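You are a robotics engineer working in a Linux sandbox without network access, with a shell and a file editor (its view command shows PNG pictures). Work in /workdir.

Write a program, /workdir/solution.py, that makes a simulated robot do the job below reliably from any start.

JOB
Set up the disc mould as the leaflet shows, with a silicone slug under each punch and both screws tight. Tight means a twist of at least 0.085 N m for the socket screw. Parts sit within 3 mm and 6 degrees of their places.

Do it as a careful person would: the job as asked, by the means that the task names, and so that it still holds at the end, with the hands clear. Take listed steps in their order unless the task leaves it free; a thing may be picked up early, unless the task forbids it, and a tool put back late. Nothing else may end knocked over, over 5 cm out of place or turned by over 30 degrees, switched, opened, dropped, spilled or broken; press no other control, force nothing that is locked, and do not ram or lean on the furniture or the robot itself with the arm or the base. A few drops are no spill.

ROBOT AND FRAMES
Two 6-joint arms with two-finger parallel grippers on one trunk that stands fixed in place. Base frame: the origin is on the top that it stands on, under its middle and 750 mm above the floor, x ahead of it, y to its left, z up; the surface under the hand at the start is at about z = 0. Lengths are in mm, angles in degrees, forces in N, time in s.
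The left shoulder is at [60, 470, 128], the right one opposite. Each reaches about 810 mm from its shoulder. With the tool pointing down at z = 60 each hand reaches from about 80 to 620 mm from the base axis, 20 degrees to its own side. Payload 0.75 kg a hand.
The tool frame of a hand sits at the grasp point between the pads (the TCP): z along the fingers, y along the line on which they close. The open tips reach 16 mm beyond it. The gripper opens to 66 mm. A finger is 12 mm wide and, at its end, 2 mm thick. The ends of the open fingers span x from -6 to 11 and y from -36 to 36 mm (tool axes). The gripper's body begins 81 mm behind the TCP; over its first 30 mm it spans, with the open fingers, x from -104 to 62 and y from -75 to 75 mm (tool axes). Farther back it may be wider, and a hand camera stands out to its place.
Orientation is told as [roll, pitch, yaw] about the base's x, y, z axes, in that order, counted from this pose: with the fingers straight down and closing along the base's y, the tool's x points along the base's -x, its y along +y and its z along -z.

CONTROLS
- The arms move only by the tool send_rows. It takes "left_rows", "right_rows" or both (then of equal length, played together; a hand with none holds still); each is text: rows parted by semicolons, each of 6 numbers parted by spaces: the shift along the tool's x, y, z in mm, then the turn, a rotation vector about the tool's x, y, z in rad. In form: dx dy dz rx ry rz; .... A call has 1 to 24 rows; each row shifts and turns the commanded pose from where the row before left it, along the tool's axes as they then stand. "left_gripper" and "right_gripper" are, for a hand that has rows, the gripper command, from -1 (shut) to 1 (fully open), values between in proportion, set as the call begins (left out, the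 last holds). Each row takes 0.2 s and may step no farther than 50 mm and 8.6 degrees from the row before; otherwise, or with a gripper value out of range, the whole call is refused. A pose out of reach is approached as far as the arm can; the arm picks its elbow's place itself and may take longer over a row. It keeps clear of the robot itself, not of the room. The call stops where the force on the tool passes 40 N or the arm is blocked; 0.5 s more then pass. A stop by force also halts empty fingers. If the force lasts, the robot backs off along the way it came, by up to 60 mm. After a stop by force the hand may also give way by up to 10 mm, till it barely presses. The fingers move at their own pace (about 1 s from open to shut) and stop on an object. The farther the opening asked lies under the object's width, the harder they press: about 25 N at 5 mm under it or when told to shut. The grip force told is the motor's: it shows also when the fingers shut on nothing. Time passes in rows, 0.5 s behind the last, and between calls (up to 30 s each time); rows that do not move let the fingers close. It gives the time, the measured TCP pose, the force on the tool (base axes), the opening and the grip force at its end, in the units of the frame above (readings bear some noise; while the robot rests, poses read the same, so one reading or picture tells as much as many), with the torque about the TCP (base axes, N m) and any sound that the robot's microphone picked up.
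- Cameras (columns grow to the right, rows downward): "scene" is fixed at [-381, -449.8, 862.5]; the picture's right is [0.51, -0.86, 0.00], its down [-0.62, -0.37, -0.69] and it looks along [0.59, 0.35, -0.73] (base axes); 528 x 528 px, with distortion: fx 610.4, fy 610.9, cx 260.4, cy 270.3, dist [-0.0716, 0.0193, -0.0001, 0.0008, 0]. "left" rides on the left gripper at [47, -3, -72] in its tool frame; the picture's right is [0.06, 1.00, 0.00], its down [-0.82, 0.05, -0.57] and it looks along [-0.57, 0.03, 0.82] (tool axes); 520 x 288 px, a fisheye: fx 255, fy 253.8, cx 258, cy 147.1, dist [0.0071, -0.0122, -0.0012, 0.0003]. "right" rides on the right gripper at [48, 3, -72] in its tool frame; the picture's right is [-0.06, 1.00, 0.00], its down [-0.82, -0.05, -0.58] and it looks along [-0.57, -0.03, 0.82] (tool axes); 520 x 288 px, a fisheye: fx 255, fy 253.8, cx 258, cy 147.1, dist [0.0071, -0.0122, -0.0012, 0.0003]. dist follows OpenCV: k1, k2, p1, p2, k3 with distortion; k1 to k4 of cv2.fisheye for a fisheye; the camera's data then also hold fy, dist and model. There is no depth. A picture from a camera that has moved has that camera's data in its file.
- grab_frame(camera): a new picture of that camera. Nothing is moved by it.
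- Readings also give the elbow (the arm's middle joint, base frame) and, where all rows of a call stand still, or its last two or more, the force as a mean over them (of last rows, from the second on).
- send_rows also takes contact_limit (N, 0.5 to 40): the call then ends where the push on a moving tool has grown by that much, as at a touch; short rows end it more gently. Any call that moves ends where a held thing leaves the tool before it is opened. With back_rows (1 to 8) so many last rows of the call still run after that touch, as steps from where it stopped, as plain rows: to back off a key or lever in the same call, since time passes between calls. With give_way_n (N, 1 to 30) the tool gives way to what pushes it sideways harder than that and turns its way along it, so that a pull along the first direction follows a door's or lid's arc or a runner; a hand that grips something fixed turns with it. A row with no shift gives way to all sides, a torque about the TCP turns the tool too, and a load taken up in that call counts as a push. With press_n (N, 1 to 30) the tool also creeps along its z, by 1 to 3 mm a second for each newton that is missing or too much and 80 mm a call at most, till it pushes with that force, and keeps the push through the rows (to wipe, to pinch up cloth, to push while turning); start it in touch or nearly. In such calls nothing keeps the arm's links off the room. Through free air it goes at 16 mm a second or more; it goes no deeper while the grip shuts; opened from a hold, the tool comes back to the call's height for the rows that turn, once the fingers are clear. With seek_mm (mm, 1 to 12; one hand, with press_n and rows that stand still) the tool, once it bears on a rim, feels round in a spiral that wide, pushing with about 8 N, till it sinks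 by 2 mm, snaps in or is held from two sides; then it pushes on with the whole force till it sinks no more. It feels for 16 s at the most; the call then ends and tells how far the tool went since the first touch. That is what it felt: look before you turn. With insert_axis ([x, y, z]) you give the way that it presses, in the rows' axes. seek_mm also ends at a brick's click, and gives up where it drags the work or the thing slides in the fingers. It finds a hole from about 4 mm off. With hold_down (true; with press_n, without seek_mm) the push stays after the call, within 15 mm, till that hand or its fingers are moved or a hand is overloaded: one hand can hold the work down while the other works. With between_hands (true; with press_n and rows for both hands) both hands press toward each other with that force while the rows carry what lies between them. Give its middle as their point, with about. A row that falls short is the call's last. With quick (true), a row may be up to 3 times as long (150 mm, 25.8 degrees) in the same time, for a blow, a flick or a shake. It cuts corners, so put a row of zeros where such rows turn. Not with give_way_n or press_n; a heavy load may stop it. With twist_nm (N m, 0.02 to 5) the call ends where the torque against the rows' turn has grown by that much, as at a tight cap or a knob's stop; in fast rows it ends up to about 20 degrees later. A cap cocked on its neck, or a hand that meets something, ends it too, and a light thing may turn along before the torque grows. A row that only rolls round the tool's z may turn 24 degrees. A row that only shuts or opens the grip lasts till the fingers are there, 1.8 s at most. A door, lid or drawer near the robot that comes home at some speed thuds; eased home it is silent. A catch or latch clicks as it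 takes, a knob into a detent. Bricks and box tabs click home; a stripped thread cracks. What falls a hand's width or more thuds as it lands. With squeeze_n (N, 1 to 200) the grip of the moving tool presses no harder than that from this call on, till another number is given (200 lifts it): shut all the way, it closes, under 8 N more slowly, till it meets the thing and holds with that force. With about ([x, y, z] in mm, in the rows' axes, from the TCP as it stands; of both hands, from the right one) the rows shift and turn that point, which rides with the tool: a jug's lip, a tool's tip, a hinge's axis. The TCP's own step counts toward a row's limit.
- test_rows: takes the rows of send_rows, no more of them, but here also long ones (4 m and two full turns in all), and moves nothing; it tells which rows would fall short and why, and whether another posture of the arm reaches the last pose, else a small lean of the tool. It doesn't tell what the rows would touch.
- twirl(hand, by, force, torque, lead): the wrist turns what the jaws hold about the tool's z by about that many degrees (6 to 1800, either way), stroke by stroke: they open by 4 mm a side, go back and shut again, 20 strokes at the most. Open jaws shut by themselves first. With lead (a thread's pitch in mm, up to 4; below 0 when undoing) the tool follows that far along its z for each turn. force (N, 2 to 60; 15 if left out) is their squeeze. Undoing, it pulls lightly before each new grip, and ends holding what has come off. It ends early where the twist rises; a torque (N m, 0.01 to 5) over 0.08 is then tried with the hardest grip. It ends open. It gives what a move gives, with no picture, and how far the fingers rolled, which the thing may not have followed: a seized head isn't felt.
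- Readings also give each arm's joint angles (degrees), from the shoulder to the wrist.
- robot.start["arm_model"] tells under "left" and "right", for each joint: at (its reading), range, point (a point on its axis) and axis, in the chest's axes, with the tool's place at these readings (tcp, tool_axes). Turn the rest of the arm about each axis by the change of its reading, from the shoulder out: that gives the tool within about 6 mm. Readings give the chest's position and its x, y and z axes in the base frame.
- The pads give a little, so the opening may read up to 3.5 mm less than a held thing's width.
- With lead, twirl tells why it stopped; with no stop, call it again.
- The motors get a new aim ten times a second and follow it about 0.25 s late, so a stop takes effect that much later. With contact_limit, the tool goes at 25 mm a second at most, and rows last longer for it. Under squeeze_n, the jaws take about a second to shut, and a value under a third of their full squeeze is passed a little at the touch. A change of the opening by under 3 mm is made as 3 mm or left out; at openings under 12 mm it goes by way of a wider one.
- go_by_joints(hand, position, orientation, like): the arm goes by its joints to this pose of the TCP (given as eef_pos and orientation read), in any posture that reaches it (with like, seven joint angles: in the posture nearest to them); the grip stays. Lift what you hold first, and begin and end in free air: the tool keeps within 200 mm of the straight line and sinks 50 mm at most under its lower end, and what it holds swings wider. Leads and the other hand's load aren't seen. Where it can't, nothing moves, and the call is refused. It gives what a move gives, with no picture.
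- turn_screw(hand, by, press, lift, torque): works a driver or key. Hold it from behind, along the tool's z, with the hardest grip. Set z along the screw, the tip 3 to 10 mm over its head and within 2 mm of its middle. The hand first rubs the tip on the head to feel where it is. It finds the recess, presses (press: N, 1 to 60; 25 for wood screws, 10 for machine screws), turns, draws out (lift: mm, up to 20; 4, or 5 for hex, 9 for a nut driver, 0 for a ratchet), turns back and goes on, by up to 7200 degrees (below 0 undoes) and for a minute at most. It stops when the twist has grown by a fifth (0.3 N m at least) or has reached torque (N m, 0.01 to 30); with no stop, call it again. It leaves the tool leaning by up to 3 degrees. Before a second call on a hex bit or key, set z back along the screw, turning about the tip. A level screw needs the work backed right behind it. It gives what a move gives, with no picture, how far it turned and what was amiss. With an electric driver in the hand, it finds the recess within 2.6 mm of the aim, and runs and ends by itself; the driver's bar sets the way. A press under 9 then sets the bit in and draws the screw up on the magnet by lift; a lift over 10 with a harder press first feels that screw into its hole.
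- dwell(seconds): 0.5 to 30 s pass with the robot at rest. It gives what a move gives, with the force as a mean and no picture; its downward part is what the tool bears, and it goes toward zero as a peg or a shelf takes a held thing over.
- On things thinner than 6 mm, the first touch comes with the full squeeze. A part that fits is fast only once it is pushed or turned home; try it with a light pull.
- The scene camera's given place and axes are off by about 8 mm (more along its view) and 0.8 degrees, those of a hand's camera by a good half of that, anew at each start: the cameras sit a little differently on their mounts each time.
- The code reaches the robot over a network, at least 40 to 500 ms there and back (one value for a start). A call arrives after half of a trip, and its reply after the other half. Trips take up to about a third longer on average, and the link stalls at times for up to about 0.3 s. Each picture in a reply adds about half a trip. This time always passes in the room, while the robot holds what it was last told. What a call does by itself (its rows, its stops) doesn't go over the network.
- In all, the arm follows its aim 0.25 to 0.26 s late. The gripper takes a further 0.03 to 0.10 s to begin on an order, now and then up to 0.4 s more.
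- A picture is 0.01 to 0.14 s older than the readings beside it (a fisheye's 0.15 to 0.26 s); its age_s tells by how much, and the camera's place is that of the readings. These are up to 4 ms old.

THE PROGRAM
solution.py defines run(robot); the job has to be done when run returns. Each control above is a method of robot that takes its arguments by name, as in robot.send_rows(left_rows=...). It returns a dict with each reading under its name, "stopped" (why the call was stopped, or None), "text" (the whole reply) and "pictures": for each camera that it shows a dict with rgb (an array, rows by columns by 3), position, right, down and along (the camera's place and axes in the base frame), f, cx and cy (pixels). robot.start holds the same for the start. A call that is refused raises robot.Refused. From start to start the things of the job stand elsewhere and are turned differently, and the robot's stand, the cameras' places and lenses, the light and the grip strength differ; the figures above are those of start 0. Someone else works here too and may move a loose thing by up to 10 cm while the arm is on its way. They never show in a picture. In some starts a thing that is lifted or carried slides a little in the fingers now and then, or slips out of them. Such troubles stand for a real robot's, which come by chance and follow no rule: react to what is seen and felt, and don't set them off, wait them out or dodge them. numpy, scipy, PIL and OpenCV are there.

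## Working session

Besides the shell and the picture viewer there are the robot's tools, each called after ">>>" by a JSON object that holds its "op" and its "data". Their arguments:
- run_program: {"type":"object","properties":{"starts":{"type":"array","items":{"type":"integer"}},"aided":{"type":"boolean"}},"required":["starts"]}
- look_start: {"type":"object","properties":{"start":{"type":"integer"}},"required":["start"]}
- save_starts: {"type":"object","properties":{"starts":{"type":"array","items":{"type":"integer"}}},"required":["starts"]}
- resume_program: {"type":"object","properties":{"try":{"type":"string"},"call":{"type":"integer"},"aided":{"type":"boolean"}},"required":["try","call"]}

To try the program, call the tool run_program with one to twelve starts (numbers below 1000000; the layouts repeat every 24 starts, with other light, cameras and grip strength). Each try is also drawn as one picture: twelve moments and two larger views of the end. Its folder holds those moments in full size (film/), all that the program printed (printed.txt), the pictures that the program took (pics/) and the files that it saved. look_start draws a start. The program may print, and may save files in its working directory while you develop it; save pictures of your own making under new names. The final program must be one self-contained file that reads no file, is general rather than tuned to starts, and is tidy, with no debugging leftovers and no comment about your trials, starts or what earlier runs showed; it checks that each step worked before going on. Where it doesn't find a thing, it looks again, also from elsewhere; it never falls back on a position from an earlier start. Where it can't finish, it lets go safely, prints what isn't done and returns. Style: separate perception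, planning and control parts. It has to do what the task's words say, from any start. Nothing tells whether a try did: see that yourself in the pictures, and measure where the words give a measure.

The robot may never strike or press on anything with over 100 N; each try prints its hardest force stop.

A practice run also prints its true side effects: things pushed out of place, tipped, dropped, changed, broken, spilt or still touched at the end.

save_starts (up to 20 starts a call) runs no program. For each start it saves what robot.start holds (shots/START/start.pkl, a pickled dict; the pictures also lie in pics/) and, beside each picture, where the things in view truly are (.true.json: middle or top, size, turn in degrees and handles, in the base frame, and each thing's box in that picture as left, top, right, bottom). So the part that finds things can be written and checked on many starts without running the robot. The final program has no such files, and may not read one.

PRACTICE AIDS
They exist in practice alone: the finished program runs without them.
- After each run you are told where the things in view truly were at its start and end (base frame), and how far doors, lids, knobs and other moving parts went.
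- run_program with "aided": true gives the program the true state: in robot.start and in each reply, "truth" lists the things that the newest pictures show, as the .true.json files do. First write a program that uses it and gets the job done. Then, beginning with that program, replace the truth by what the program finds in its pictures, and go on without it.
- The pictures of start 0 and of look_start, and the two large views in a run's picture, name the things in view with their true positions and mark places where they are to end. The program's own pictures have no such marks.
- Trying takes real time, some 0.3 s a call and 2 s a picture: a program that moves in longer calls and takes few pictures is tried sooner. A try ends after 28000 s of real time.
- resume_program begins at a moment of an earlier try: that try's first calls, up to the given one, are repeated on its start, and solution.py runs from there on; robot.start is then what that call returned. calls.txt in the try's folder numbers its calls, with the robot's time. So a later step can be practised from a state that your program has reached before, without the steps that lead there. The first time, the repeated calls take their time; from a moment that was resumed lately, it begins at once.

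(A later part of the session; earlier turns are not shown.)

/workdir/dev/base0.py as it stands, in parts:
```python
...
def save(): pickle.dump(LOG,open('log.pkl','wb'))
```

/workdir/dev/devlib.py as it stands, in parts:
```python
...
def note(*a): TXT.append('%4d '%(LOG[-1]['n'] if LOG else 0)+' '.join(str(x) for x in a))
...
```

View /workdir/runs/055_start167/film.png

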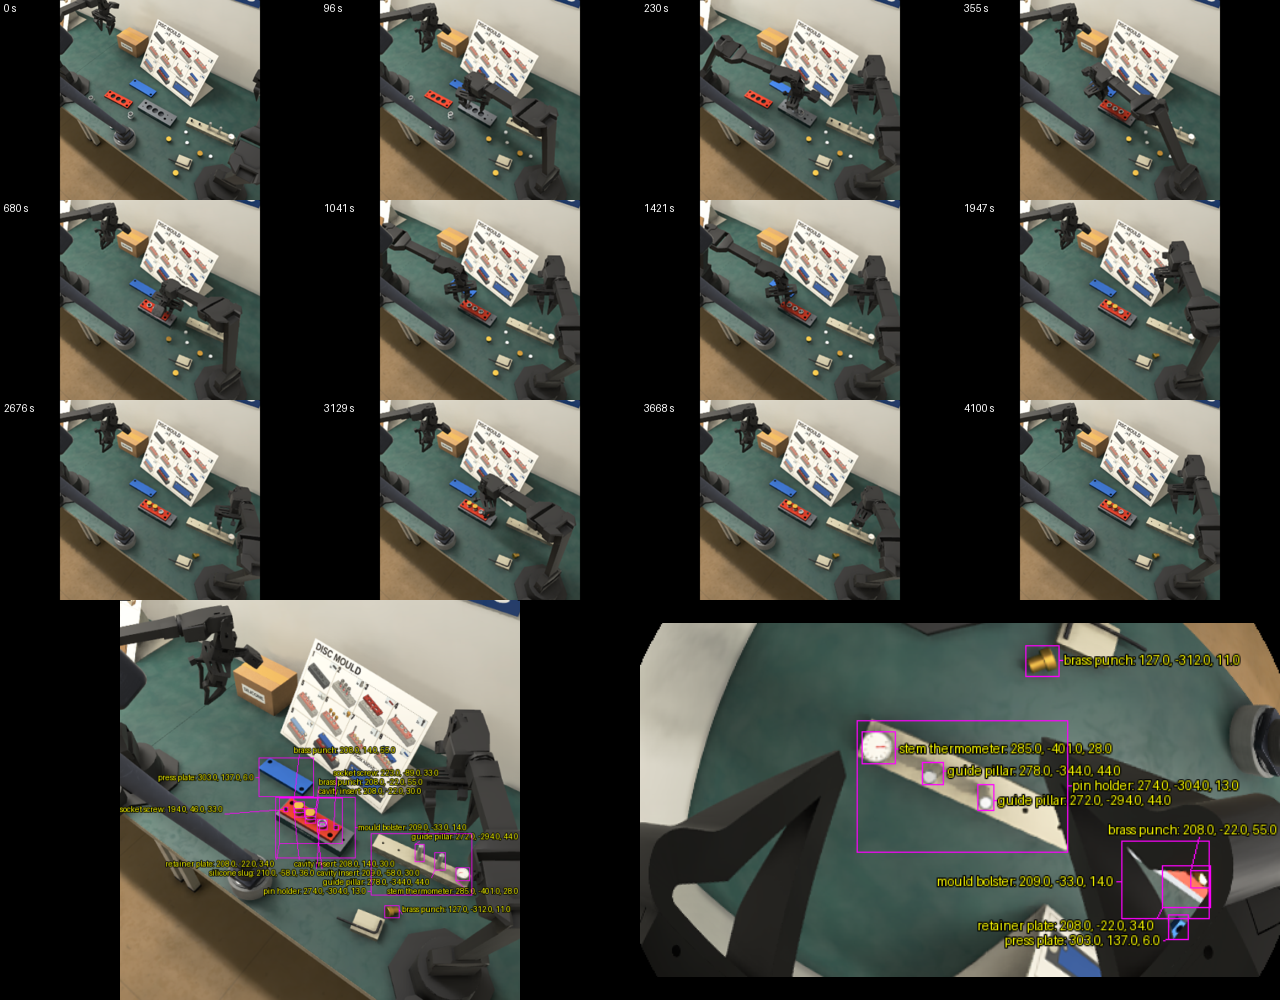

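```bash
cd /workdir; python - <<'E'
import numpy as np,glob
from PIL import Image,ImageDraw
D={171:((153,-57,-79),(150,-45,-80),(150,-44,-79),[(150,24),(150,-114)],(170,-142)),
172:((191,-38,-77),(188,-27,-77),(188,-27,-77),[(185,42),(191,-96)],(211,-123)),
173:((213,-66,-90),(213,-54,-90),(215,-53,-90),[(227,14),(200,-122)],(213,-154)),
174:((151,-42,-77),(148,-31,-77),(149,-32,-77),[(145,38),(151,-100)],(172,-127)),
175:((140,-82,-120),(145,-72,-120),(146,-73,-120),[(191,-19),(100,-124)],(95,-157)),
176:((166,29,-88),(165,40,-87),(166,40,-88),[(175,109),(155,-28)],(169,-59)),
177:((166,-73,-124),(173,-63,-124),(173,-64,-124),[(222,-14),(124,-112)],(116,-145)),
178:((165,-27,-94),(165,-15,-94),(165,-15,-94),[(183,52),(148,-82)],(160,-113)),
179:((203,-65,-92),(203,-54,-92),(203,-53,-92),[(218,14),(188,-121)],(199,-153)),
180:((139,-34,-104),(141,-23,-104),(142,-22,-104),[(170,41),(113,-85)],(118,-119))}
for s,(b,r,p,pl,t) in D.items():
    a=np.radians(b[2]);R=np.array([[np.cos(a),-np.sin(a)],[np.sin(a),np.cos(a)]]);e=lambda q,w:round(float(np.linalg.norm(np.array(q[:2])-b[:2]-R@w)),1)
    print(s,e(r,(-12,0)),e(p,(-12,0)),e(pl[0],(-80,13)),e(pl[1],(56,-13)),e(t,(88,0)),r[2]-b[2],p[2]-b[2])
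M=Image.new('RGB',(5*380,2*380))
for k,s in enumerate(D):
    im=Image.open(sorted(glob.glob('runs/055_start%d/film/*.png'%s))[-1]).convert('RGB').resize((380,380),Image.LANCZOS);ImageDraw.Draw(im).text((4,364),str(s),fill='yellow');M.paste(im,(k%5*380,k//5*380))
M.save('tmp/ends055.png')
E
grep -c "DEV\|note(" solution.py
```

```text
171 0.7 1.4 0.5 1.0 1.4 -1 0
172 0.8 0.8 1.1 0.5 0.8 0 0
173 0.0 2.2 1.0 0.0 0.0 0 0
174 0.8 1.8 1.1 0.5 1.4 0 0
175 1.1 1.4 0.3 0.7 1.6 0 0
176 1.2 1.1 1.3 0.6 0.1 1 0
177 0.3 1.0 0.5 0.2 1.2 0 0
178 0.8 0.8 0.6 0.1 2.1 0 0
179 1.1 0.4 0.9 0.5 0.9 0 0
180 1.1 0.4 1.1 0.3 0.5 0 0
0
```

View /workdir/tmp/ends055.png

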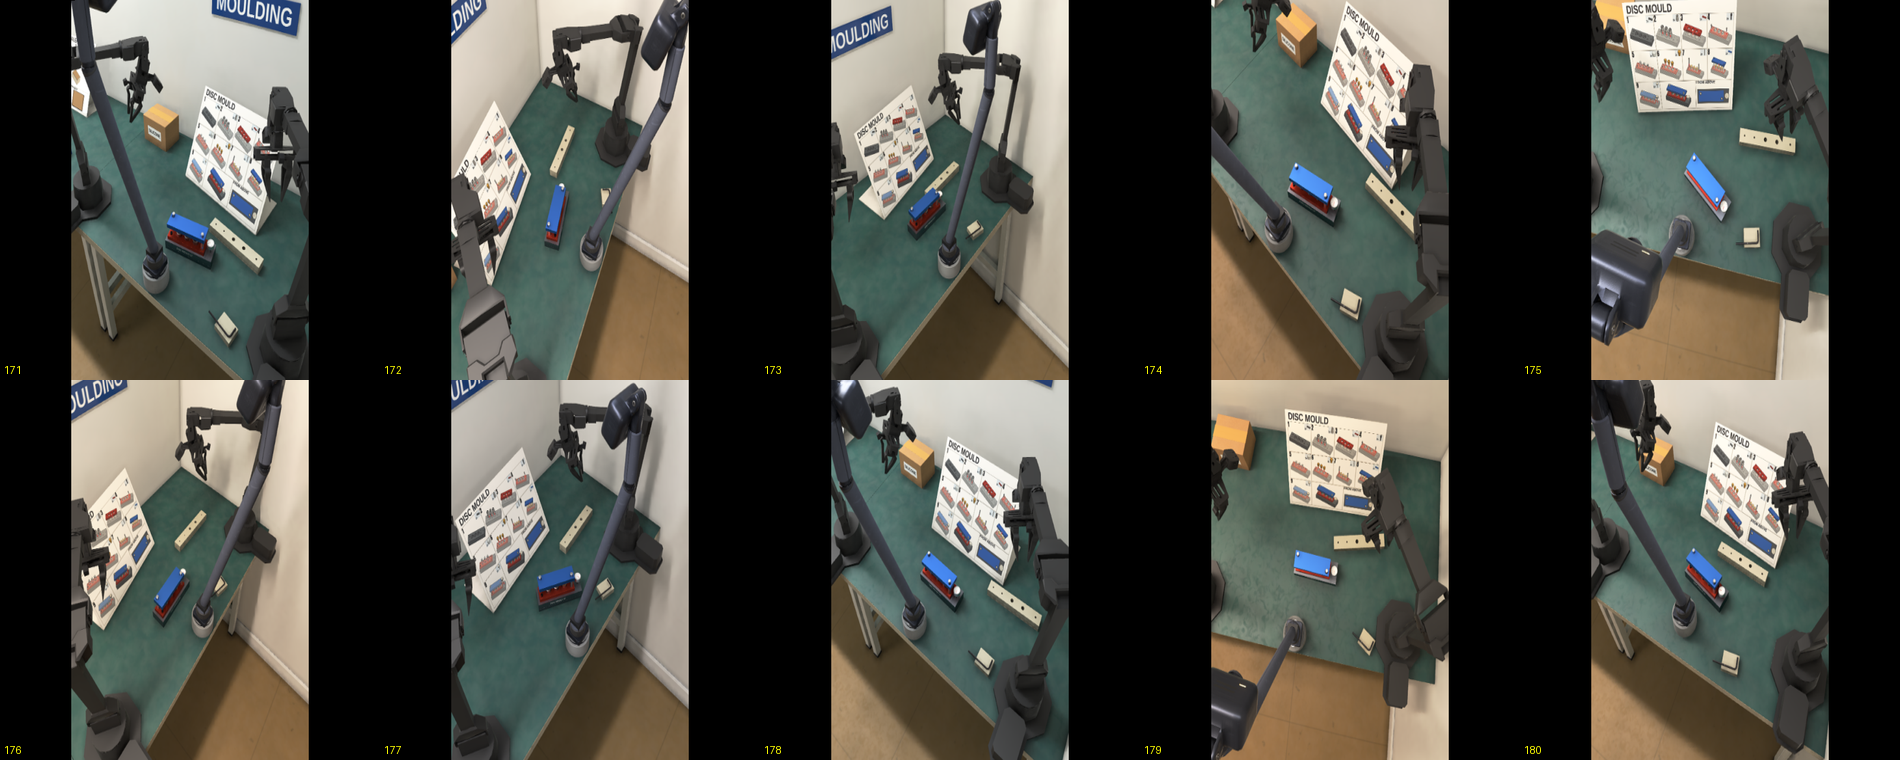

